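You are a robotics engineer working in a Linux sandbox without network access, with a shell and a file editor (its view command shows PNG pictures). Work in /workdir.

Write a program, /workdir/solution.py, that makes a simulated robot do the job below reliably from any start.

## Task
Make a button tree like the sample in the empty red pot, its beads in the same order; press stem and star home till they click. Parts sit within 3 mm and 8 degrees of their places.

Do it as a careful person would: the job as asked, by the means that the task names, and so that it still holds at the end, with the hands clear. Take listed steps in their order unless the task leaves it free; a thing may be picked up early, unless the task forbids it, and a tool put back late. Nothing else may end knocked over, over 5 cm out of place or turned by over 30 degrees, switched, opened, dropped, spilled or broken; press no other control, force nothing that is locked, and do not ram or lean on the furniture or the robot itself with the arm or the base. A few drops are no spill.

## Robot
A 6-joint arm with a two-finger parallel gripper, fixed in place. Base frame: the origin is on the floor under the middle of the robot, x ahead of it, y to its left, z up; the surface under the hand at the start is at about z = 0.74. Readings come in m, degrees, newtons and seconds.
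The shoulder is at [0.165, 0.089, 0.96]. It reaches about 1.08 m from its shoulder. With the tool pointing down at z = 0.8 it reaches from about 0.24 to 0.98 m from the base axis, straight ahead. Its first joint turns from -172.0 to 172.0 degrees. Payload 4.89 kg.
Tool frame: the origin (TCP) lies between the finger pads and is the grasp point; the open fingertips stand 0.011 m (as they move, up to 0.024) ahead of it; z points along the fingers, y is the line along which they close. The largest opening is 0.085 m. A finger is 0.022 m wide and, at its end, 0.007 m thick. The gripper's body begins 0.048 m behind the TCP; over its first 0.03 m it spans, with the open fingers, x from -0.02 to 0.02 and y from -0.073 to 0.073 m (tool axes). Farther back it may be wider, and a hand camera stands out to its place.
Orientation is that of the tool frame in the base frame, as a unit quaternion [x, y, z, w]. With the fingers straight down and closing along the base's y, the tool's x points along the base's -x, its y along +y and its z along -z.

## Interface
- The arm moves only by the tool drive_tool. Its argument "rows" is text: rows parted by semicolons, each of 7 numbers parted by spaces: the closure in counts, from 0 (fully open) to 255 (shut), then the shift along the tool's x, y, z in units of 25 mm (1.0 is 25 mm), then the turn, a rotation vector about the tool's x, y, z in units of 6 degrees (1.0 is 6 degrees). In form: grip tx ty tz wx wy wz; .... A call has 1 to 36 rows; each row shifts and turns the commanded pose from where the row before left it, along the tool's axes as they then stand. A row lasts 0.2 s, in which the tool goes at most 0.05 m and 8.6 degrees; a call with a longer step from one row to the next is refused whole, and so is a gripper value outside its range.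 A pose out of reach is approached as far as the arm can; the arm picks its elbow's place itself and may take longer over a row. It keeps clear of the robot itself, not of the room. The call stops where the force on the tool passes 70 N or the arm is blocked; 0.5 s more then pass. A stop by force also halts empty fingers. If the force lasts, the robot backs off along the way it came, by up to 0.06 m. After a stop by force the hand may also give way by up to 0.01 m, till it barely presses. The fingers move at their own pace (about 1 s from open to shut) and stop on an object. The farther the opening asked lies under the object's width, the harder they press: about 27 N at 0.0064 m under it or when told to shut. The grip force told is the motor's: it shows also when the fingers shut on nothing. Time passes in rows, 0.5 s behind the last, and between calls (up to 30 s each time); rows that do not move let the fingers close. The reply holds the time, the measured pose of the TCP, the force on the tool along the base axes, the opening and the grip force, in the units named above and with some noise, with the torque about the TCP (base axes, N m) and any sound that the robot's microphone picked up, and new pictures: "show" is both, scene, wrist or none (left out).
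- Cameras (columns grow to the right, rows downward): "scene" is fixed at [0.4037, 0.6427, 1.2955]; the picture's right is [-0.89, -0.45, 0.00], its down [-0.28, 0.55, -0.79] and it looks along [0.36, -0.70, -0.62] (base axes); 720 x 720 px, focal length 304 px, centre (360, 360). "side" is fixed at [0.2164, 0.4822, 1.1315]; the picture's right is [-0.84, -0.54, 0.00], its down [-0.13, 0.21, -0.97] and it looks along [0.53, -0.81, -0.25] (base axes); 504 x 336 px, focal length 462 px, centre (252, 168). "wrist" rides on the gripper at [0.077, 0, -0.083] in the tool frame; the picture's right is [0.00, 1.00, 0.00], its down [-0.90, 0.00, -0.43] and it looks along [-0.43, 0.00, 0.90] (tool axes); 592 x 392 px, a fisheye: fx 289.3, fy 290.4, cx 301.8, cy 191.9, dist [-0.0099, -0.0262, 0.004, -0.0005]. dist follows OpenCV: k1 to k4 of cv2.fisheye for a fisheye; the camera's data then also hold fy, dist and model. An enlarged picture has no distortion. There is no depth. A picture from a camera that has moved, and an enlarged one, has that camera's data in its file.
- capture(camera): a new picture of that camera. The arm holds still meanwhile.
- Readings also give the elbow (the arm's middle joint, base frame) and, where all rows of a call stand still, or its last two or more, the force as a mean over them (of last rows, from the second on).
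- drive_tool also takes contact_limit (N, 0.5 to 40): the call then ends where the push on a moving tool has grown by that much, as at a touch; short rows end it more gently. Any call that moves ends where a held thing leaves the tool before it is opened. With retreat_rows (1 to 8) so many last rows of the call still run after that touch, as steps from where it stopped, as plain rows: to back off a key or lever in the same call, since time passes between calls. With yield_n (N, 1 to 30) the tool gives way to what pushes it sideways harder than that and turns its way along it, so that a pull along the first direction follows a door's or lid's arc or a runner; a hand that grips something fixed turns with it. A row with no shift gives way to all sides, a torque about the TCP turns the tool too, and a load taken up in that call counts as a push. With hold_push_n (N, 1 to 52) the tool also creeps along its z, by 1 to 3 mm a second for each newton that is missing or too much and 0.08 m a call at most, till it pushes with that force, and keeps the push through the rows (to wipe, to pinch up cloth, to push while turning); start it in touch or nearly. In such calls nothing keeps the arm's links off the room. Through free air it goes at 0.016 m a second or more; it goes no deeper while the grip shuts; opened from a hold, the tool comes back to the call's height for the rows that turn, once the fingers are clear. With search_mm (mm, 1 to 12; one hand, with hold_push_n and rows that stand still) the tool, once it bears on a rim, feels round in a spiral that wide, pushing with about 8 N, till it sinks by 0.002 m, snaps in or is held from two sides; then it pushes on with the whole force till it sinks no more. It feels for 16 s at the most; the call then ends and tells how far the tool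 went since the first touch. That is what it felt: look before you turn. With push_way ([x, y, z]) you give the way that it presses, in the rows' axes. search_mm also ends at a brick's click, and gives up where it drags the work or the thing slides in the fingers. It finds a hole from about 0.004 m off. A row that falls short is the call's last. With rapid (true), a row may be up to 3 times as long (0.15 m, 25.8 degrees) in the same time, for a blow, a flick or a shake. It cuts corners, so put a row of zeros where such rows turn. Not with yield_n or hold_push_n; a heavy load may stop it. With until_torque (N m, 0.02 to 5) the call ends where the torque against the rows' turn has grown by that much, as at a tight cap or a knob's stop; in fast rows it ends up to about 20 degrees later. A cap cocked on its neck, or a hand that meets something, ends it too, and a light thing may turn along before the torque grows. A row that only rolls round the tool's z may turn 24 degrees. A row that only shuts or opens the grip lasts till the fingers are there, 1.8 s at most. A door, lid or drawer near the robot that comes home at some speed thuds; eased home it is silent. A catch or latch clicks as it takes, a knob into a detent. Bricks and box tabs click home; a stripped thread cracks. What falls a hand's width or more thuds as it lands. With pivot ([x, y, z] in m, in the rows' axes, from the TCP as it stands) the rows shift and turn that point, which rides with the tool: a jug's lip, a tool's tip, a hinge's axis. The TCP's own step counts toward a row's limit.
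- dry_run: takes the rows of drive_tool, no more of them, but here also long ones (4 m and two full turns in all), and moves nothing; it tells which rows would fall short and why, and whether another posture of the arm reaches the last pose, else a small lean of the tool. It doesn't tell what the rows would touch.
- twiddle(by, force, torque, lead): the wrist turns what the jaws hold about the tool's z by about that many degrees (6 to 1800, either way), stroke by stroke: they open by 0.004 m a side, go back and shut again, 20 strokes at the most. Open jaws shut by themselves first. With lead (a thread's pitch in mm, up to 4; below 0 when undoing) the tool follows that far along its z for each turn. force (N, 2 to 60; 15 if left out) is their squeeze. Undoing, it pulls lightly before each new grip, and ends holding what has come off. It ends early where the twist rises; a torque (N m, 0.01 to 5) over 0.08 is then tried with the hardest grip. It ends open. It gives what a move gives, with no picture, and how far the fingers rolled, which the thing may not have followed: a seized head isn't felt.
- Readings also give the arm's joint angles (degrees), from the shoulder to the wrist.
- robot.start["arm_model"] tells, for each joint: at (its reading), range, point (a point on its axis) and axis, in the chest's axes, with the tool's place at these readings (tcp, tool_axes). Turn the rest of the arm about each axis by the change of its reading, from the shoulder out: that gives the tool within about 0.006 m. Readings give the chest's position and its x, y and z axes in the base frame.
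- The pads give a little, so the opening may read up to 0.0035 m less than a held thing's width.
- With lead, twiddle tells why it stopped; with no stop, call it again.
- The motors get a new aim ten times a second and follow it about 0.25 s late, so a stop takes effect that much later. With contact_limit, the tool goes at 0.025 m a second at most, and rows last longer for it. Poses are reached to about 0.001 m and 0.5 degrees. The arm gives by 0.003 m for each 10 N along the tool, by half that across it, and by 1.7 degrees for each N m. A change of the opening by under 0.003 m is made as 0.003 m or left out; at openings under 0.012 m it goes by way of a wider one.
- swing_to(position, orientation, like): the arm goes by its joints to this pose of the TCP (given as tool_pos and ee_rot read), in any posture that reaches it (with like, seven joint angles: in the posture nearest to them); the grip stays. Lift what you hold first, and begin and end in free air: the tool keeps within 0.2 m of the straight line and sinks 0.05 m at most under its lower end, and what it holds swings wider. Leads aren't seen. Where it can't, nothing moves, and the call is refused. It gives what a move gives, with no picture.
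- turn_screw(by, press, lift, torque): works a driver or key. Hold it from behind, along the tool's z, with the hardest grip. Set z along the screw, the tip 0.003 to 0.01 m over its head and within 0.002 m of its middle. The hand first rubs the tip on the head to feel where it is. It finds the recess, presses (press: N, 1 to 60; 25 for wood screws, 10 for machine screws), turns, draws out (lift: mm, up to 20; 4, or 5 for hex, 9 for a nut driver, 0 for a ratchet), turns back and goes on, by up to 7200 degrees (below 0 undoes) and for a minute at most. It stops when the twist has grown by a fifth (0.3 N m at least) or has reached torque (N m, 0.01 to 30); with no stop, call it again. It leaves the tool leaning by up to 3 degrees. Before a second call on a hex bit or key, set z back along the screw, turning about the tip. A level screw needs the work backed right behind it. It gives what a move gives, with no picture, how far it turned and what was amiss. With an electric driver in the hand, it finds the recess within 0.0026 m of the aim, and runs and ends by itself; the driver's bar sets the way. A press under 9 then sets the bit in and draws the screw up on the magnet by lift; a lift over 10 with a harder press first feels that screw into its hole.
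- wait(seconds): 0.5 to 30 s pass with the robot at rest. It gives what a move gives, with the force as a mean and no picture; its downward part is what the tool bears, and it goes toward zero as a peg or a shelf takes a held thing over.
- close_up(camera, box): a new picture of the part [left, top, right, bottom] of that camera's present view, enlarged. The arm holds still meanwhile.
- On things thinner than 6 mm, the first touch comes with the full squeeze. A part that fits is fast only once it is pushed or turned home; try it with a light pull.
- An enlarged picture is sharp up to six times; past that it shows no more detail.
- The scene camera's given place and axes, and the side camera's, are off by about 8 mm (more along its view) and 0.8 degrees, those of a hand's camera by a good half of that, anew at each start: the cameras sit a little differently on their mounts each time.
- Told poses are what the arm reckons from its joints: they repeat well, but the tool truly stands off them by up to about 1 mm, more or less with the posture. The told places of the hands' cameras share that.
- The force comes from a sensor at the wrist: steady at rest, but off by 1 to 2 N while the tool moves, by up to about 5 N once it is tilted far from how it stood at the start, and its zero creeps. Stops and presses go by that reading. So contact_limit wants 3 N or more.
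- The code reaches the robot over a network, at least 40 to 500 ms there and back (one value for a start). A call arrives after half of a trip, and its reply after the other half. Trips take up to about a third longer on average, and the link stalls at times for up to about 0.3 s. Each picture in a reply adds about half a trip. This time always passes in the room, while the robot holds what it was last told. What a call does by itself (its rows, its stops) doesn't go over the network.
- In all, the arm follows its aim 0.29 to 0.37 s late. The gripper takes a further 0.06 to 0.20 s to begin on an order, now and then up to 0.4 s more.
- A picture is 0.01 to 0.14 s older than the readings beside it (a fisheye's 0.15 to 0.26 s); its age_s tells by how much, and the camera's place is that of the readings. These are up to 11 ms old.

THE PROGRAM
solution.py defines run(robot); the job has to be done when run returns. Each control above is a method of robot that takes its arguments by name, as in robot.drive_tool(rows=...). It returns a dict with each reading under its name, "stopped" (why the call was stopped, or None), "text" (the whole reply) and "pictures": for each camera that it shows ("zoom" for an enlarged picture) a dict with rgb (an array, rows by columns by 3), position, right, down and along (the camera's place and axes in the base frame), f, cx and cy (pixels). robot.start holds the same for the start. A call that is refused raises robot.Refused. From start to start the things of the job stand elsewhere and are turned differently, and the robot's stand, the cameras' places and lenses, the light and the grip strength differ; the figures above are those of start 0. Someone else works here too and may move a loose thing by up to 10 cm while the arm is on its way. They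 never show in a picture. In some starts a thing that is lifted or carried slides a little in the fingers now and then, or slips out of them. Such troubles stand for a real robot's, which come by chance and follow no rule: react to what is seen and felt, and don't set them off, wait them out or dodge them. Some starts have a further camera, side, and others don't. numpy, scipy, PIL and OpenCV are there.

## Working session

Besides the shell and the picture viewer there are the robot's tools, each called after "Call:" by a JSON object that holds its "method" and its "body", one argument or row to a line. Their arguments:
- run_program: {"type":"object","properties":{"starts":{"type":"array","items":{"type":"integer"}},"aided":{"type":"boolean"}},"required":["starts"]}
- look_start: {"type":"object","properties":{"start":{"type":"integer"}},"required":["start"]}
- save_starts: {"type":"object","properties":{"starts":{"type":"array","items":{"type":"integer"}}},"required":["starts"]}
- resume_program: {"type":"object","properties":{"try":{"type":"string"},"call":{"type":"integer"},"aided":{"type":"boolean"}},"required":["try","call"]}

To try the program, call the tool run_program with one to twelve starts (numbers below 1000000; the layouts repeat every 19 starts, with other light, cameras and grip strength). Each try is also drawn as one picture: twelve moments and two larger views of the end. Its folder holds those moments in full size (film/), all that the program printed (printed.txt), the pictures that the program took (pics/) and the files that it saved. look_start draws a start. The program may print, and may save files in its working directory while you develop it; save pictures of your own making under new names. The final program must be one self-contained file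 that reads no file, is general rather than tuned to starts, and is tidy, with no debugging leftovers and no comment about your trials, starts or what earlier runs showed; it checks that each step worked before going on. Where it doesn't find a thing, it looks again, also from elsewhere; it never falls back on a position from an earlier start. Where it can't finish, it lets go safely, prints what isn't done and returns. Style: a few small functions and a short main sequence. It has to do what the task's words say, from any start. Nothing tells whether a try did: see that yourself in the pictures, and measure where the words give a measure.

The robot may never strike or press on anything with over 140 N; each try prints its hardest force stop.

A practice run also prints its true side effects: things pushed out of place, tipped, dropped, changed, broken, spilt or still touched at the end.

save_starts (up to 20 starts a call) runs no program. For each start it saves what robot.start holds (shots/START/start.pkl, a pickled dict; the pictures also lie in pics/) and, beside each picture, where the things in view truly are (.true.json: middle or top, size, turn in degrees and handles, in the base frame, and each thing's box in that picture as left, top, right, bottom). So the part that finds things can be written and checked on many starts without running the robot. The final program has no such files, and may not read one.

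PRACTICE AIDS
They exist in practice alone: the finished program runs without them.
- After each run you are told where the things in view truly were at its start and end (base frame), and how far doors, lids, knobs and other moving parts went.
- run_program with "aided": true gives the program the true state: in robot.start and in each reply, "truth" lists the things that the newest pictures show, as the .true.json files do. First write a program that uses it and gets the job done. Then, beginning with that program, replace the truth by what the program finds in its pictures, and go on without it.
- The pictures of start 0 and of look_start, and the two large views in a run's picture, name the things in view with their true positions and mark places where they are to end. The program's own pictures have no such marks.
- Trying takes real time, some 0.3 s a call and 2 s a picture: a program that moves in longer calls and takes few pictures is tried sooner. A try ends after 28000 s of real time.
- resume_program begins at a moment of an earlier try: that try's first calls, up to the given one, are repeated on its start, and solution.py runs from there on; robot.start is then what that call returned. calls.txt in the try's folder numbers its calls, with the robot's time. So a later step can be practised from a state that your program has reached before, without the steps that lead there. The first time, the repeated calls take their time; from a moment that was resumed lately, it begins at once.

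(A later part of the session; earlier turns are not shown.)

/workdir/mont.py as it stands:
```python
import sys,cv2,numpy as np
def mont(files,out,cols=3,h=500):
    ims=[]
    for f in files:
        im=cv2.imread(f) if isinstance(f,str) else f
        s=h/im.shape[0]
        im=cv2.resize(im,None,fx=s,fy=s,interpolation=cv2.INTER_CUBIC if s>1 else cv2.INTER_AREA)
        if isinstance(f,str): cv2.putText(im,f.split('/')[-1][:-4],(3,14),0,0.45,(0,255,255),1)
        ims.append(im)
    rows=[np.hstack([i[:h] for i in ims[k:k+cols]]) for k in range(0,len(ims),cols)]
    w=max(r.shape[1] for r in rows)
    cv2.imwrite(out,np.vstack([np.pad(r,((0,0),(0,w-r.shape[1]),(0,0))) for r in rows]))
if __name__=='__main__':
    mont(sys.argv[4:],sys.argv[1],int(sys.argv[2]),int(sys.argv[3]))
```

Call:
{"method": "run_program", "body": {
  "starts": [312,313,314,315,316,317,318,319,320,321,322,323]
}}

```text
start 312: the program ran to its end; ended at 932 s after 371 calls; force stops 0; side effects: none; picture: runs/037_start312/film.png
truly, at the start (base frame, m): empty tree pot middle [0.831, -0.002, 0.763], turned -127.0 degrees; trunk reel middle [0.699, -0.049, 0.753], turned 177.0 degrees; largest tree button middle [0.432, -0.216, 0.745], turned 166.0 degrees; barrel bead middle [0.593, 0.011, 0.748], turned -174.0 degrees; large tree button middle [0.564, -0.192, 0.745], turned -43.0 degrees; barrel bead middle [0.554, 0.059, 0.748], turned -104.0 degrees; medium tree button middle [0.564, -0.094, 0.745], turned 167.0 degrees; barrel bead middle [0.649, -0.131, 0.748], turned 86.0 degrees; small tree button middle [0.903, -0.34, 0.744], turned -92.0 degrees; barrel bead middle [0.646, -0.084, 0.748], turned -12.0 degrees; smallest tree button middle [0.67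, -0.302, 0.744], turned -128.0 degrees; barrel bead middle [0.68, 0.078, 0.748], turned 39.0 degrees; tree stem middle [0.846, -0.174, 0.839], turned -108.0 degrees; tree star middle [0.796, -0.157, 0.786], turned -108.0 degrees; large turntable middle [0.66, 0.218, 0.757], turned -65.0 degrees; long spacer middle [0.6, 0.347, 0.762], turned -90.0 degrees
truly, at the end (base frame, m): empty tree pot middle [0.831, -0.002, 0.763], turned -127.0 degrees; trunk reel middle [0.831, -0.001, 0.799], turned -172.0 degrees; largest tree button middle [0.831, -0.002, 0.816], turned 166.0 degrees; barrel bead middle [0.831, -0.002, 0.829], turned -140.0 degrees; large tree button middle [0.831, -0.001, 0.841], turned -42.0 degrees; barrel bead middle [0.831, -0.002, 0.853], turned -93.0 degrees; medium tree button middle [0.831, -0.001, 0.866], turned 169.0 degrees; barrel bead middle [0.831, -0.002, 0.878], turned 143.0 degrees; small tree button middle [0.831, -0.002, 0.891], turned -19.0 degrees; barrel bead middle [0.832, -0.002, 0.903], turned -14.0 degrees; smallest tree button middle [0.831, -0.002, 0.916], turned -68.0 degrees; barrel bead middle [0.832, -0.002, 0.928], turned 59.0 degrees; tree stem middle [0.831, -0.002, 0.855], turned -107.0 degrees; tree star middle [0.831, -0.002, 0.958], turned 180.0 degrees
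Once more: the bead is not where it was.
Once more: the bead slipped out.
The tree is done.

start 313: the program ran to its end; ended at 856 s after 345 calls; force stops 0; side effects: none; picture: runs/037_start313/film.png
truly, at the start (base frame, m): empty tree pot middle [0.483, -0.135, 0.763], turned -106.0 degrees; trunk reel middle [0.871, -0.032, 0.753], turned -85.0 degrees; largest tree button middle [0.733, -0.192, 0.745], turned 161.0 degrees; barrel bead middle [0.557, -0.274, 0.748], turned -44.0 degrees; large tree button middle [0.646, -0.37, 0.745], turned -18.0 degrees; barrel bead middle [0.855, -0.095, 0.748], turned 33.0 degrees; medium tree button middle [0.619, -0.118, 0.745], turned -43.0 degrees; barrel bead middle [0.912, -0.364, 0.748], turned 46.0 degrees; small tree button middle [0.773, -0.08, 0.744], turned 156.0 degrees; barrel bead middle [0.809, -0.166, 0.748], turned 162.0 degrees; smallest tree button middle [0.605, -0.298, 0.744], turned 1.0 degrees; barrel bead middle [0.573, -0.445, 0.748], turned -71.0 degrees; tree stem middle [0.822, -0.477, 0.839], turned -91.0 degrees; tree star middle [0.77, -0.476, 0.786], turned -91.0 degrees
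truly, at the end (base frame, m): empty tree pot middle [0.483, -0.135, 0.763], turned -106.0 degrees; trunk reel middle [0.483, -0.136, 0.799], turned -94.0 degrees; largest tree button middle [0.483, -0.135, 0.816], turned 156.0 degrees; barrel bead middle [0.483, -0.135, 0.829], turned -33.0 degrees; large tree button middle [0.483, -0.135, 0.841], turned -21.0 degrees; barrel bead middle [0.483, -0.135, 0.853], turned 36.0 degrees; medium tree button middle [0.483, -0.135, 0.866], turned -23.0 degrees; barrel bead middle [0.483, -0.135, 0.878], turned 22.0 degrees; small tree button middle [0.483, -0.135, 0.891], turned 157.0 degrees; barrel bead middle [0.483, -0.135, 0.903], turned 161.0 degrees; smallest tree button middle [0.483, -0.135, 0.916], turned 0.0 degrees; barrel bead middle [0.483, -0.135, 0.928], turned -71.0 degrees; tree stem middle [0.483, -0.135, 0.855], turned -20.0 degrees; tree star middle [0.484, -0.135, 0.958], turned 0.0 degrees
Once more: the button slipped out.
The tree is done.

start 314: the program ran to its end; ended at 754 s after 318 calls; force stops 0; side effects: none; picture: runs/037_start314/film.png
truly, at the start (base frame, m): empty tree pot middle [0.839, -0.208, 0.763], turned 5.0 degrees; trunk reel middle [0.807, -0.079, 0.753], turned -35.0 degrees; largest tree button middle [0.737, -0.278, 0.745], turned -107.0 degrees; barrel bead middle [0.521, -0.147, 0.748], turned 155.0 degrees; large tree button middle [0.622, -0.273, 0.745], turned 73.0 degrees; barrel bead middle [0.76, -0.011, 0.748], turned -108.0 degrees; medium tree button middle [0.659, -0.045, 0.745], turned -172.0 degrees; barrel bead middle [0.675, -0.121, 0.748], turned 152.0 degrees; small tree button middle [0.596, -0.389, 0.744], turned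 158.0 degrees; barrel bead middle [0.564, -0.205, 0.748], turned -58.0 degrees; smallest tree button middle [0.962, -0.409, 0.744], turned -96.0 degrees; barrel bead middle [0.965, -0.108, 0.748], turned -44.0 degrees; tree stem middle [0.749, -0.4, 0.839], turned -86.0 degrees; tree star middle [0.698, -0.403, 0.786], turned -86.0 degrees; large turntable middle [0.71, 0.118, 0.757], turned -65.0 degrees; long spacer middle [0.65, 0.247, 0.762], turned -90.0 degrees
truly, at the end (base frame, m): empty tree pot middle [0.839, -0.208, 0.763], turned 5.0 degrees; trunk reel middle [0.84, -0.208, 0.799], turned -57.0 degrees; largest tree button middle [0.839, -0.207, 0.816], turned -114.0 degrees; barrel bead middle [0.84, -0.208, 0.829], turned 160.0 degrees; large tree button middle [0.84, -0.208, 0.841], turned 68.0 degrees; barrel bead middle [0.839, -0.208, 0.853], turned -104.0 degrees; medium tree button middle [0.839, -0.208, 0.866], turned -173.0 degrees; barrel bead middle [0.839, -0.208, 0.878], turned 154.0 degrees; small tree button middle [0.839, -0.208, 0.891], turned 158.0 degrees; barrel bead middle [0.84, -0.208, 0.903], turned -60.0 degrees; smallest tree button middle [0.84, -0.208, 0.916], turned -60.0 degrees; barrel bead middle [0.84, -0.208, 0.928], turned -55.0 degrees; tree stem middle [0.839, -0.208, 0.855], turned -37.0 degrees; tree star middle [0.839, -0.208, 0.958], turned 0.0 degrees
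The tree is done.

start 315: the program ran to its end; ended at 480 s after 183 calls; force stops 0; side effects: none; picture: runs/037_start315/film.png
truly, at the start (base frame, m): empty tree pot middle [0.641, -0.039, 0.763], turned 135.0 degrees; trunk reel middle [0.754, -0.196, 0.753], turned -61.0 degrees; largest tree button middle [0.543, -0.227, 0.745], turned -175.0 degrees; barrel bead middle [0.665, 0.097, 0.748], turned -160.0 degrees; large tree button middle [0.424, -0.254, 0.745], turned 179.0 degrees; barrel bead middle [0.785, 0.001, 0.748], turned -51.0 degrees; medium tree button middle [0.77, 0.071, 0.745], turned -132.0 degrees; barrel bead middle [0.437, -0.001, 0.748], turned -164.0 degrees; small tree button middle [0.557, -0.315, 0.744], turned -24.0 degrees; barrel bead middle [0.771, -0.073, 0.748], turned 5.0 degrees; smallest tree button middle [0.834, -0.179, 0.744], turned -131.0 degrees; barrel bead middle [0.511, -0.012, 0.748], turned -146.0 degrees; tree stem middle [0.765, -0.279, 0.839], turned -101.0 degrees; tree star middle [0.714, -0.268, 0.786], turned -101.0 degrees; long spacer middle [0.55, 0.347, 0.762], turned -90.0 degrees; large turntable middle [0.61, 0.218, 0.757], turned -65.0 degrees
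truly, at the end (base frame, m): empty tree pot middle [0.641, -0.039, 0.763], turned 135.0 degrees; trunk reel middle [0.641, -0.039, 0.799], turned -72.0 degrees; largest tree button middle [0.633, 0.141, 0.75], turned -176.0 degrees; barrel bead middle [0.736, 0.14, 0.75], turned 171.0 degrees; large tree button middle [0.424, -0.254, 0.745], turned 179.0 degrees; barrel bead middle [0.785, 0.001, 0.748], turned -51.0 degrees; medium tree button middle [0.77, 0.071, 0.745], turned -132.0 degrees; barrel bead middle [0.437, -0.001, 0.748], turned -164.0 degrees; small tree button middle [0.557, -0.315, 0.744], turned -24.0 degrees; barrel bead middle [0.771, -0.073, 0.748], turned 5.0 degrees; smallest tree button middle [0.834, -0.179, 0.744], turned -131.0 degrees; barrel bead middle [0.511, -0.012, 0.748], turned -146.0 degrees; tree stem middle [0.641, -0.04, 0.855], turned -50.0 degrees; tree star middle [0.714, -0.268, 0.786], turned -102.0 degrees
Once more: the button slipped out.
The tree is not done, as the button cannot be found. 2 of its 13 pieces are on.

start 316: the program ran to its end; ended at 763 s after 320 calls; force stops 0; side effects: none; picture: runs/037_start316/film.png
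truly, at the start (base frame, m): empty tree pot middle [0.732, -0.177, 0.763], turned 98.0 degrees; trunk reel middle [0.835, -0.229, 0.753], turned -13.0 degrees; largest tree button middle [0.776, -0.002, 0.745], turned -57.0 degrees; barrel bead middle [0.642, -0.168, 0.748], turned -140.0 degrees; large tree button middle [0.404, -0.267, 0.745], turned -82.0 degrees; barrel bead middle [0.53, -0.138, 0.748], turned 35.0 degrees; medium tree button middle [0.762, -0.415, 0.745], turned 174.0 degrees; barrel bead middle [0.703, -0.066, 0.748], turned -177.0 degrees; small tree button middle [0.529, -0.247, 0.744], turned -115.0 degrees; barrel bead middle [0.611, -0.247, 0.748], turned -25.0 degrees; smallest tree button middle [0.424, -0.389, 0.744], turned 1.0 degrees; barrel bead middle [0.576, -0.09, 0.748], turned -74.0 degrees; tree stem middle [0.753, -0.291, 0.839], turned -53.0 degrees; tree star middle [0.712, -0.322, 0.786], turned -53.0 degrees
truly, at the end (base frame, m): empty tree pot middle [0.732, -0.177, 0.763], turned 98.0 degrees; trunk reel middle [0.732, -0.177, 0.799], turned -54.0 degrees; largest tree button middle [0.731, -0.177, 0.816], turned -37.0 degrees; barrel bead middle [0.731, -0.177, 0.829], turned -160.0 degrees; large tree button middle [0.731, -0.177, 0.841], turned -83.0 degrees; barrel bead middle [0.731, -0.177, 0.853], turned 37.0 degrees; medium tree button middle [0.731, -0.177, 0.866], turned -110.0 degrees; barrel bead middle [0.731, -0.177, 0.878], turned 176.0 degrees; small tree button middle [0.731, -0.177, 0.891], turned -118.0 degrees; barrel bead middle [0.731, -0.177, 0.903], turned -23.0 degrees; smallest tree button middle [0.731, -0.178, 0.916], turned 0.0 degrees; barrel bead middle [0.732, -0.177, 0.928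], turned -79.0 degrees; tree stem middle [0.732, -0.177, 0.855], turned -50.0 degrees; tree star middle [0.732, -0.177, 0.958], turned 0.0 degrees
The tree is done.

start 317: the program ran to its end; ended at 773 s after 343 calls; force stops 0; side effects: none; picture: runs/037_start317/film.png
truly, at the start (base frame, m): empty tree pot middle [0.748, -0.157, 0.763], turned -4.0 degrees; trunk reel middle [0.881, 0.019, 0.753], turned -82.0 degrees; largest tree button middle [0.652, -0.448, 0.745], turned -107.0 degrees; barrel bead middle [0.549, -0.22, 0.748], turned 43.0 degrees; large tree button middle [0.526, -0.38, 0.745], turned -73.0 degrees; barrel bead middle [0.792, -0.39, 0.748], turned 70.0 degrees; medium tree button middle [0.82, -0.045, 0.745], turned -173.0 degrees; barrel bead middle [0.831, -0.196, 0.748], turned 167.0 degrees; small tree button middle [0.568, -0.137, 0.744], turned -70.0 degrees; barrel bead middle [0.696, -0.272, 0.748], turned -87.0 degrees; smallest tree button middle [0.754, -0.032, 0.744], turned 57.0 degrees; barrel bead middle [0.64, -0.165, 0.748], turned -169.0 degrees; tree stem middle [0.831, -0.29, 0.839], turned -104.0 degrees; tree star middle [0.781, -0.278, 0.786], turned -104.0 degrees; long spacer middle [0.6, 0.247, 0.762], turned -90.0 degrees; short spacer middle [0.6, 0.306, 0.748], turned -90.0 degrees
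truly, at the end (base frame, m): empty tree pot middle [0.748, -0.157, 0.763], turned -4.0 degrees; trunk reel middle [0.748, -0.157, 0.799], turned -95.0 degrees; largest tree button middle [0.747, -0.158, 0.816], turned -58.0 degrees; barrel bead middle [0.748, -0.157, 0.829], turned 33.0 degrees; large tree button middle [0.748, -0.158, 0.841], turned -73.0 degrees; barrel bead middle [0.748, -0.158, 0.853], turned 119.0 degrees; medium tree button middle [0.748, -0.158, 0.866], turned -173.0 degrees; barrel bead middle [0.748, -0.157, 0.878], turned 80.0 degrees; small tree button middle [0.748, -0.157, 0.891], turned -71.0 degrees; barrel bead middle [0.748, -0.158, 0.903], turned -86.0 degrees; smallest tree button middle [0.748, -0.157, 0.916], turned 58.0 degrees; barrel bead middle [0.748, -0.157, 0.928], turned -138.0 degrees; tree stem middle [0.748, -0.158, 0.855], turned -103.0 degrees; tree star middle [0.748, -0.158, 0.958], turned -180.0 degrees
Once more: the button is not where it was.
The tree is done.

start 318: the program ran to its end; ended at 723 s after 318 calls; force stops 0; side effects: none; picture: runs/037_start318/film.png
truly, at the start (base frame, m): empty tree pot middle [0.621, -0.094, 0.763], turned 84.0 degrees; trunk reel middle [0.77, -0.247, 0.753], turned 84.0 degrees; largest tree button middle [0.839, -0.031, 0.745], turned -24.0 degrees; barrel bead middle [0.709, -0.06, 0.748], turned 95.0 degrees; large tree button middle [0.732, -0.121, 0.745], turned -78.0 degrees; barrel bead middle [0.598, -0.314, 0.748], turned -69.0 degrees; medium tree button middle [0.506, -0.122, 0.745], turned 59.0 degrees; barrel bead middle [0.658, -0.257, 0.748], turned 170.0 degrees; small tree button middle [0.503, -0.363, 0.744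], turned 139.0 degrees; barrel bead middle [0.767, -0.323, 0.748], turned -12.0 degrees; smallest tree button middle [0.565, -0.387, 0.744], turned -160.0 degrees; barrel bead middle [0.483, -0.305, 0.748], turned -27.0 degrees; tree stem middle [0.719, -0.38, 0.839], turned -84.0 degrees; tree star middle [0.668, -0.385, 0.786], turned -84.0 degrees
truly, at the end (base frame, m): empty tree pot middle [0.621, -0.094, 0.763], turned 84.0 degrees; trunk reel middle [0.62, -0.093, 0.799], turned 77.0 degrees; largest tree button middle [0.621, -0.093, 0.816], turned -22.0 degrees; barrel bead middle [0.621, -0.093, 0.829], turned 127.0 degrees; large tree button middle [0.621, -0.094, 0.841], turned -87.0 degrees; barrel bead middle [0.621, -0.094, 0.853], turned -67.0 degrees; medium tree button middle [0.621, -0.093, 0.866], turned 59.0 degrees; barrel bead middle [0.621, -0.094, 0.878], turned 170.0 degrees; small tree button middle [0.621, -0.094, 0.891], turned 160.0 degrees; barrel bead middle [0.621, -0.094, 0.903], turned -22.0 degrees; smallest tree button middle [0.621, -0.094, 0.916], turned -160.0 degrees; barrel bead middle [0.621, -0.093, 0.928], turned -26.0 degrees; tree stem middle [0.621, -0.094, 0.855], turned -64.0 degrees; tree star middle [0.621, -0.094, 0.958], turned 0.0 degrees
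The tree is done.

start 319: the program ran to its end; ended at 749 s after 316 calls; force stops 0; side effects: none; picture: runs/037_start319/film.png
truly, at the start (base frame, m): empty tree pot middle [0.551, -0.135, 0.763], turned 0.0 degrees; trunk reel middle [0.754, -0.192, 0.753], turned -162.0 degrees; largest tree button middle [0.74, 0.005, 0.745], turned -138.0 degrees; barrel bead middle [0.48, -0.009, 0.748], turned -20.0 degrees; large tree button middle [0.497, -0.257, 0.745], turned 174.0 degrees; barrel bead middle [0.443, -0.107, 0.748], turned -13.0 degrees; medium tree button middle [0.854, -0.051, 0.745], turned 165.0 degrees; barrel bead middle [0.587, 0.035, 0.748], turned -138.0 degrees; small tree button middle [0.403, -0.256, 0.744], turned 43.0 degrees; barrel bead middle [0.744, 0.08, 0.748], turned -121.0 degrees; smallest tree button middle [0.82, -0.177, 0.744], turned -6.0 degrees; barrel bead middle [0.867, 0.007, 0.748], turned -55.0 degrees; tree stem middle [0.696, -0.391, 0.839], turned -106.0 degrees; tree star middle [0.646, -0.377, 0.786], turned -106.0 degrees
truly, at the end (base frame, m): empty tree pot middle [0.551, -0.135, 0.763], turned 0.0 degrees; trunk reel middle [0.551, -0.134, 0.799], turned -152.0 degrees; largest tree button middle [0.55, -0.134, 0.816], turned -157.0 degrees; barrel bead middle [0.551, -0.135, 0.829], turned -20.0 degrees; large tree button middle [0.55, -0.135, 0.841], turned 172.0 degrees; barrel bead middle [0.551, -0.134, 0.853], turned -17.0 degrees; medium tree button middle [0.551, -0.134, 0.866], turned 135.0 degrees; barrel bead middle [0.551, -0.134, 0.878], turned -165.0 degrees; small tree button middle [0.551, -0.135, 0.891], turned 41.0 degrees; barrel bead middle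 [0.551, -0.135, 0.903], turned -171.0 degrees; smallest tree button middle [0.551, -0.135, 0.916], turned -5.0 degrees; barrel bead middle [0.551, -0.134, 0.928], turned -62.0 degrees; tree stem middle [0.551, -0.135, 0.855], turned -24.0 degrees; tree star middle [0.551, -0.135, 0.958], turned 0.0 degrees
The tree is done.

start 320: the program ran to its end; ended at 850 s after 344 calls; force stops 0; side effects: none; picture: runs/037_start320/film.png
truly, at the start (base frame, m): empty tree pot middle [0.677, -0.273, 0.763], turned -169.0 degrees; trunk reel middle [0.519, -0.422, 0.753], turned -151.0 degrees; largest tree button middle [0.697, -0.167, 0.745], turned 24.0 degrees; barrel bead middle [0.595, -0.283, 0.748], turned -83.0 degrees; large tree button middle [0.804, -0.381, 0.745], turned -61.0 degrees; barrel bead middle [0.689, -0.371, 0.748], turned 86.0 degrees; medium tree button middle [0.839, -0.52, 0.745], turned 140.0 degrees; barrel bead middle [0.51, -0.242, 0.748], turned -80.0 degrees; small tree button middle [0.399, -0.454, 0.744], turned -147.0 degrees; barrel bead middle [0.495, -0.308, 0.748], turned -174.0 degrees; smallest tree button middle [0.61, -0.38, 0.744], turned 35.0 degrees; barrel bead middle [0.447, -0.348, 0.748], turned -68.0 degrees; tree stem middle [0.665, -0.512, 0.839], turned -83.0 degrees; tree star middle [0.613, -0.518, 0.786], turned -83.0 degrees
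truly, at the end (base frame, m): empty tree pot middle [0.677, -0.273, 0.763], turned -169.0 degrees; trunk reel middle [0.677, -0.272, 0.799], turned -152.0 degrees; largest tree button middle [0.677, -0.272, 0.816], turned 23.0 degrees; barrel bead middle [0.677, -0.273, 0.829], turned -79.0 degrees; large tree button middle [0.677, -0.273, 0.841], turned -61.0 degrees; barrel bead middle [0.677, -0.273, 0.853], turned 119.0 degrees; medium tree button middle [0.677, -0.272, 0.866], turned -141.0 degrees; barrel bead middle [0.677, -0.272, 0.878], turned -81.0 degrees; small tree button middle [0.677, -0.273, 0.891], turned -147.0 degrees; barrel bead middle [0.677, -0.273, 0.903], turned -177.0 degrees; smallest tree button middle [0.678, -0.273, 0.916], turned 36.0 degrees; barrel bead middle [0.677, -0.273, 0.928], turned -67.0 degrees; tree stem middle [0.678, -0.273, 0.855], turned -43.0 degrees; tree star middle [0.678, -0.273, 0.958], turned 0.0 degrees; long spacer middle [0.55, 0.147, 0.762], turned -90.0 degrees; large turntable middle [0.61, 0.018, 0.757], turned -65.0 degrees
Once more: the fingers missed the button.
The tree is done.

start 321: the program ran to its end; ended at 740 s after 320 calls; force stops 0; side effects: none; picture: runs/037_start321/film.png
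truly, at the start (base frame, m): empty tree pot middle [0.802, -0.097, 0.763], turned 8.0 degrees; trunk reel middle [0.651, -0.033, 0.753], turned -58.0 degrees; largest tree button middle [0.949, -0.4, 0.745], turned -155.0 degrees; barrel bead middle [0.924, -0.102, 0.748], turned -37.0 degrees; large tree button middle [0.779, -0.208, 0.745], turned 80.0 degrees; barrel bead middle [0.615, -0.244, 0.748], turned 116.0 degrees; medium tree button middle [0.909, 0.035, 0.745], turned -26.0 degrees; barrel bead middle [0.644, -0.091, 0.748], turned -27.0 degrees; small tree button middle [0.912, -0.292, 0.744], turned 136.0 degrees; barrel bead middle [0.843, -0.232, 0.748], turned 85.0 degrees; smallest tree button middle [0.559, -0.107, 0.744], turned -49.0 degrees; barrel bead middle [0.736, 0.03, 0.748], turned 49.0 degrees; tree stem middle [0.827, -0.317, 0.839], turned -91.0 degrees; tree star middle [0.775, -0.316, 0.786], turned -91.0 degrees; long spacer middle [0.65, 0.297, 0.762], turned -90.0 degrees; short spacer middle [0.65, 0.356, 0.748], turned -90.0 degrees
truly, at the end (base frame, m): empty tree pot middle [0.802, -0.097, 0.763], turned 8.0 degrees; trunk reel middle [0.802, -0.097, 0.799], turned -86.0 degrees; largest tree button middle [0.802, -0.098, 0.816], turned -84.0 degrees; barrel bead middle [0.802, -0.097, 0.829], turned -54.0 degrees; large tree button middle [0.802, -0.097, 0.841], turned 54.0 degrees; barrel bead middle [0.802, -0.097, 0.853], turned 123.0 degrees; medium tree button middle [0.802, -0.097, 0.866], turned -46.0 degrees; barrel bead middle [0.802, -0.097, 0.878], turned -24.0 degrees; small tree button middle [0.802, -0.097, 0.891], turned 138.0 degrees; barrel bead middle [0.803, -0.098, 0.903], turned 83.0 degrees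; smallest tree button middle [0.802, -0.097, 0.916], turned -48.0 degrees; barrel bead middle [0.802, -0.097, 0.928], turned 59.0 degrees; tree stem middle [0.802, -0.098, 0.855], turned -42.0 degrees; tree star middle [0.802, -0.098, 0.958], turned 0.0 degrees
The tree is done.

start 322: the program ran to its end; ended at 816 s after 316 calls; force stops 0; side effects: none; picture: runs/037_start322/film.png
truly, at the start (base frame, m): empty tree pot middle [0.861, -0.203, 0.763], turned -154.0 degrees; trunk reel middle [0.972, -0.136, 0.753], turned 140.0 degrees; largest tree button middle [0.636, -0.443, 0.745], turned 41.0 degrees; barrel bead middle [0.918, -0.06, 0.748], turned -56.0 degrees; large tree button middle [0.527, -0.191, 0.745], turned -98.0 degrees; barrel bead middle [0.772, -0.398, 0.748], turned 93.0 degrees; medium tree button middle [0.937, -0.365, 0.745], turned 7.0 degrees; barrel bead middle [0.688, -0.263, 0.748], turned 102.0 degrees; small tree button middle [0.865, -0.494, 0.744], turned 2.0 degrees; barrel bead middle [0.586, -0.231, 0.748], turned -57.0 degrees; smallest tree button middle [0.673, -0.31, 0.744], turned 148.0 degrees; barrel bead middle [0.685, -0.096, 0.748], turned -82.0 degrees; tree stem middle [0.785, -0.461, 0.839], turned -92.0 degrees; tree star middle [0.733, -0.459, 0.786], turned -92.0 degrees
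truly, at the end (base frame, m): empty tree pot middle [0.861, -0.203, 0.763], turned -154.0 degrees; trunk reel middle [0.861, -0.203, 0.799], turned 92.0 degrees; largest tree button middle [0.861, -0.203, 0.816], turned 37.0 degrees; barrel bead middle [0.861, -0.203, 0.829], turned -71.0 degrees; large tree button middle [0.861, -0.203, 0.841], turned -97.0 degrees; barrel bead middle [0.861, -0.203, 0.853], turned 39.0 degrees; medium tree button middle [0.862, -0.203, 0.866], turned 11.0 degrees; barrel bead middle [0.861, -0.203, 0.878], turned 60.0 degrees; small tree button middle [0.862, -0.203, 0.891], turned 72.0 degrees; barrel bead middle [0.862, -0.204, 0.903], turned -58.0 degrees; smallest tree button middle [0.862, -0.203, 0.916], turned 147.0 degrees; barrel bead middle [0.862, -0.203, 0.928], turned -81.0 degrees; tree stem middle [0.862, -0.203, 0.855], turned -32.0 degrees; tree star middle [0.862, -0.203, 0.958], turned 0.0 degrees
The tree is done.

start 323: the program ran to its end; ended at 810 s after 318 calls; force stops 0; side effects: none; picture: runs/037_start323/film.png
truly, at the start (base frame, m): empty tree pot middle [0.458, -0.27, 0.763], turned -95.0 degrees; trunk reel middle [0.918, -0.099, 0.753], turned 71.0 degrees; largest tree button middle [0.811, -0.508, 0.745], turned -101.0 degrees; barrel bead middle [0.763, -0.288, 0.748], turned -88.0 degrees; large tree button middle [0.565, -0.267, 0.745], turned 176.0 degrees; barrel bead middle [0.855, -0.1, 0.748], turned 87.0 degrees; medium tree button middle [0.799, -0.412, 0.745], turned -127.0 degrees; barrel bead middle [0.8, -0.225, 0.748], turned 86.0 degrees; small tree button middle [0.593, -0.438, 0.744], turned -26.0 degrees; barrel bead middle [0.678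, -0.302, 0.748], turned 147.0 degrees; smallest tree button middle [0.871, -0.379, 0.744], turned -79.0 degrees; barrel bead middle [0.908, -0.168, 0.748], turned 126.0 degrees; tree stem middle [0.721, -0.377, 0.839], turned -54.0 degrees; tree star middle [0.678, -0.408, 0.786], turned -54.0 degrees; long spacer middle [0.6, 0.147, 0.762], turned -90.0 degrees; large turntable middle [0.66, 0.018, 0.757], turned -65.0 degrees
truly, at the end (base frame, m): empty tree pot middle [0.458, -0.27, 0.763], turned -95.0 degrees; trunk reel middle [0.459, -0.27, 0.799], turned 77.0 degrees; largest tree button middle [0.458, -0.27, 0.816], turned -38.0 degrees; barrel bead middle [0.459, -0.27, 0.829], turned -95.0 degrees; large tree button middle [0.458, -0.27, 0.841], turned 137.0 degrees; barrel bead middle [0.459, -0.27, 0.853], turned 83.0 degrees; medium tree button middle [0.458, -0.27, 0.866], turned -128.0 degrees; barrel bead middle [0.459, -0.27, 0.878], turned 83.0 degrees; small tree button middle [0.458, -0.27, 0.891], turned -26.0 degrees; barrel bead middle [0.458, -0.271, 0.903], turned 145.0 degrees; smallest tree button middle [0.459, -0.271, 0.916], turned -80.0 degrees; barrel bead middle [0.458, -0.271, 0.928], turned 145.0 degrees; tree stem middle [0.458, -0.271, 0.855], turned -53.0 degrees; tree star middle [0.459, -0.271, 0.958], turned 0.0 degrees
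The tree is done.
```

```bash
cd /workdir; cp solution.py v/solution_037.py; P=runs/037_start315/pics; ls $P | grep png | tail -42 | tr '\n' ' '; python3 mont.py /tmp/h.png 3 392 $(ls $P/*png | tail -32 | sed -n '1,12p')
```

```text
091_zoom.png 099_zoom.png 101_zoom.png 112_zoom.png 115_zoom.png 122_zoom.png 124_zoom.png 134_zoom.png 138_zoom.png 145_zoom.png 149_zoom.png 151_zoom.png 154_zoom.png 156_wrist.png 158_wrist.png 160_wrist.png 162_wrist.png 165_wrist.png 167_wrist.png 169_zoom.png 172_zoom.png 174_zoom.png 176_zoom.png 179_wrist.png 181_wrist.png 183_wrist.png 185_wrist.png 187_wrist.png 190_wrist.png 192_zoom.png 194_zoom.png 197_zoom.png 199_zoom.png 201_wrist.png 203_wrist.png 206_wrist.png 208_wrist.png 210_wrist.png 212_wrist.png 214_zoom.png 217_zoom.png 219_zoom.png 
```

View /tmp/h.png

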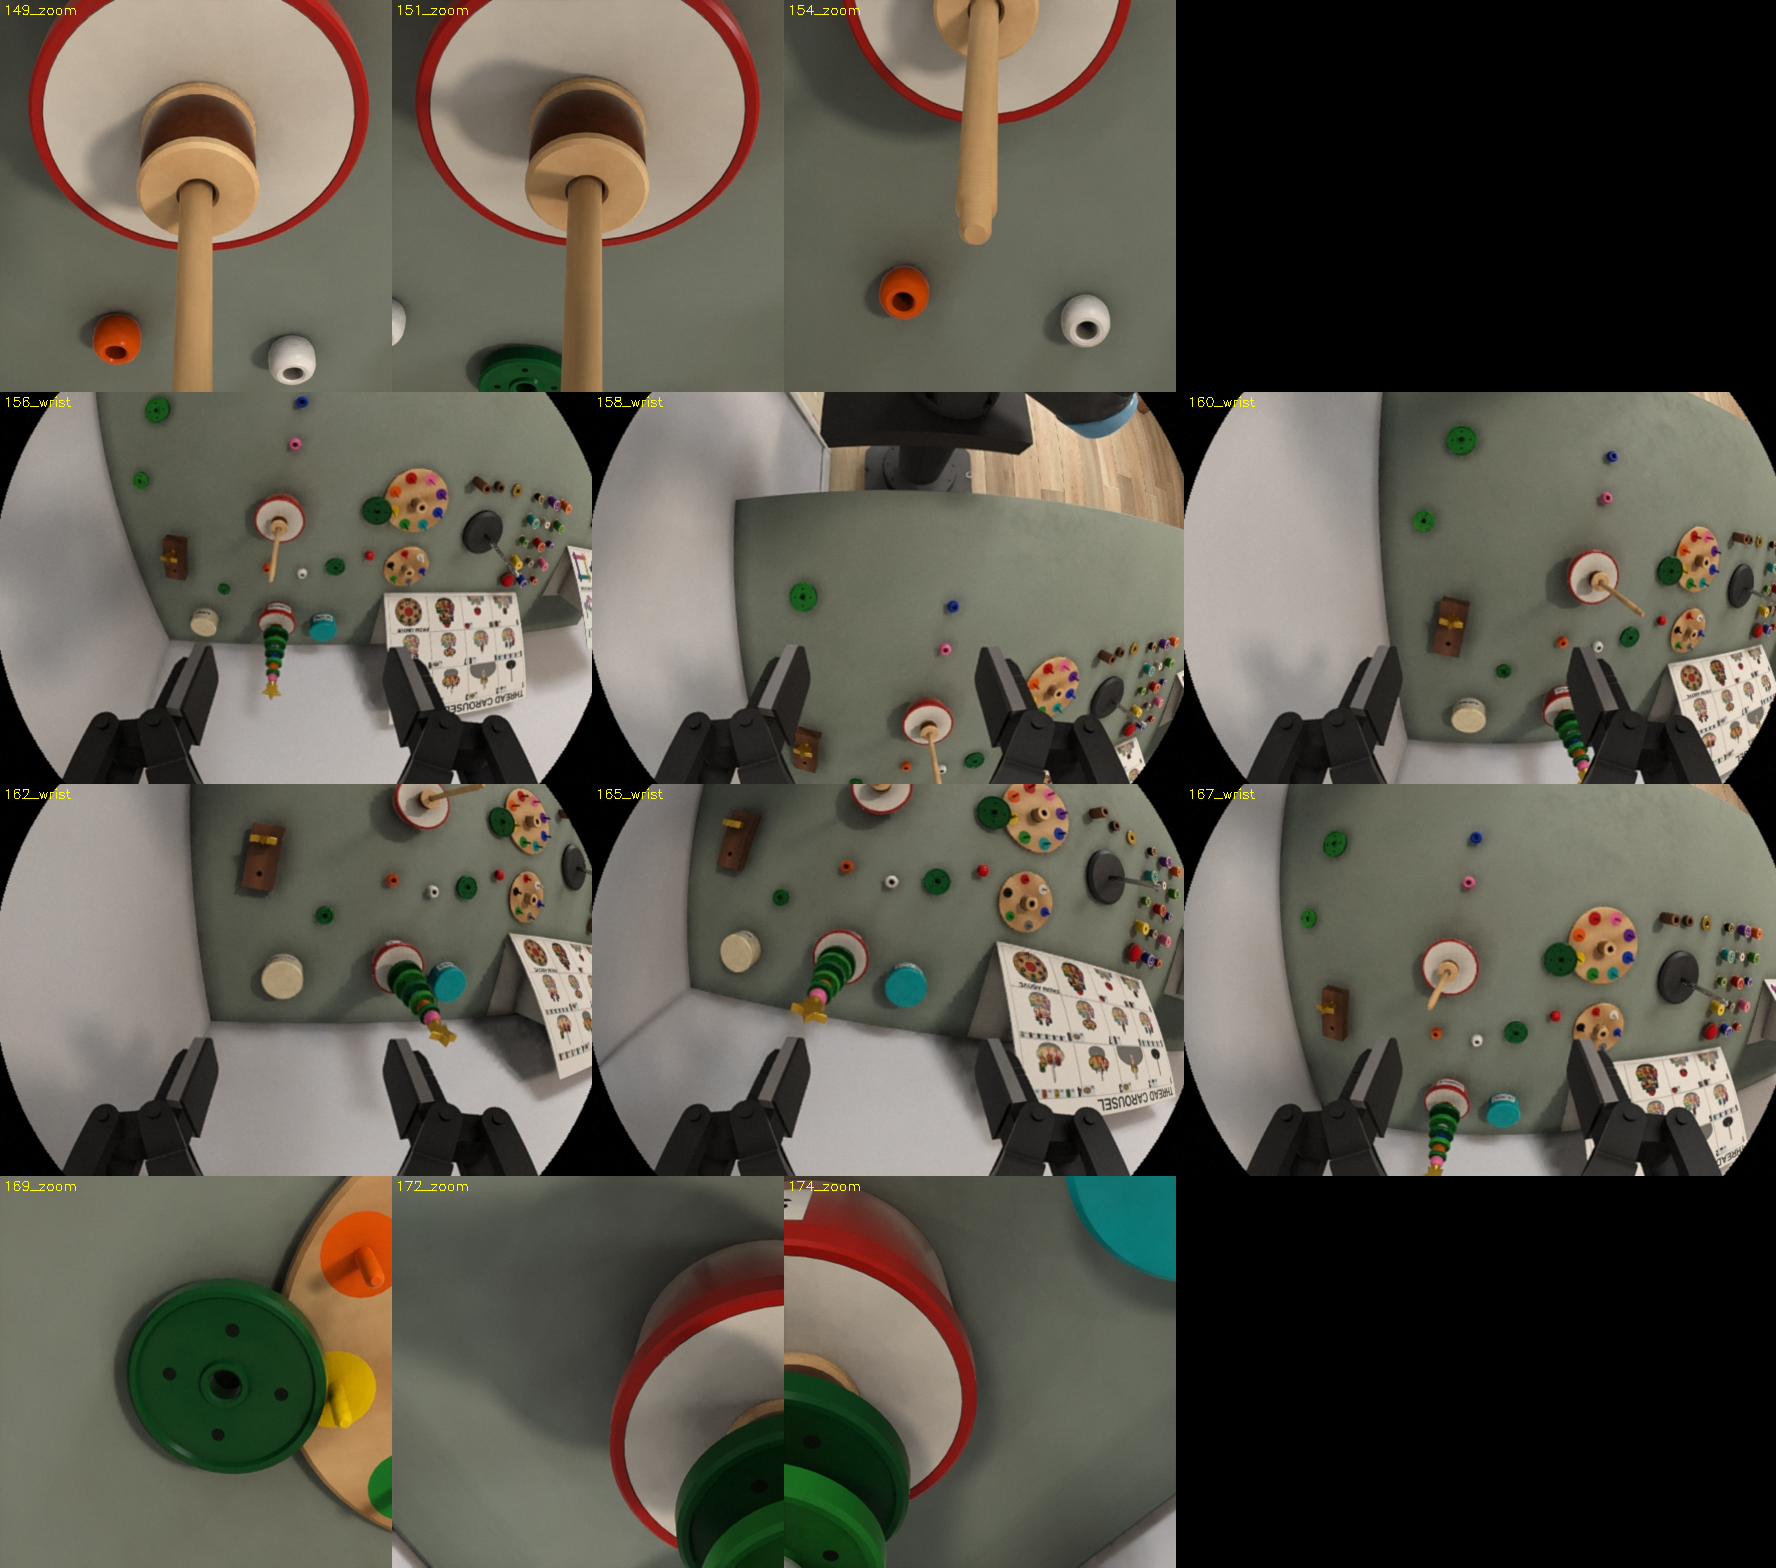

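```bash
cd /workdir && ls && wc -l src/* solution.py && cmp solution.py v/solution_037.py && echo same
```

```text
base.py
dev.py
e1.py
e2.py
e3.py
e3s.py
e4.py
ed.py
feas.py
hooks.py
inject.py
lg.sh
mk.sh
mki.py
mont.py
near.py
pics
replay.py
runs
shots
sim.py
solution.py
src
src_v1
src_v2
src_v3
src_v4
src_v5
st.py
start0
t1.py
t10.py
t11.py
t12.py
t13.py
t14.py
t15.py
t16.py
t17.py
t2.py
t3.py
t4.py
t5.py
t6.py
t7.py
t8.py
t9.py
tools_t.py
v
vis.py
x1.py
x2.py
    91 src/a_geometry.py
    69 src/b_picture.py
    68 src/c_hand.py
   157 src/d_shapes.py
   233 src/e_room.py
   369 src/f_find.py
    99 src/fit.py
   394 src/g_build.py
     9 src/shapes.py
  1381 solution.py
  2870 total
same
```

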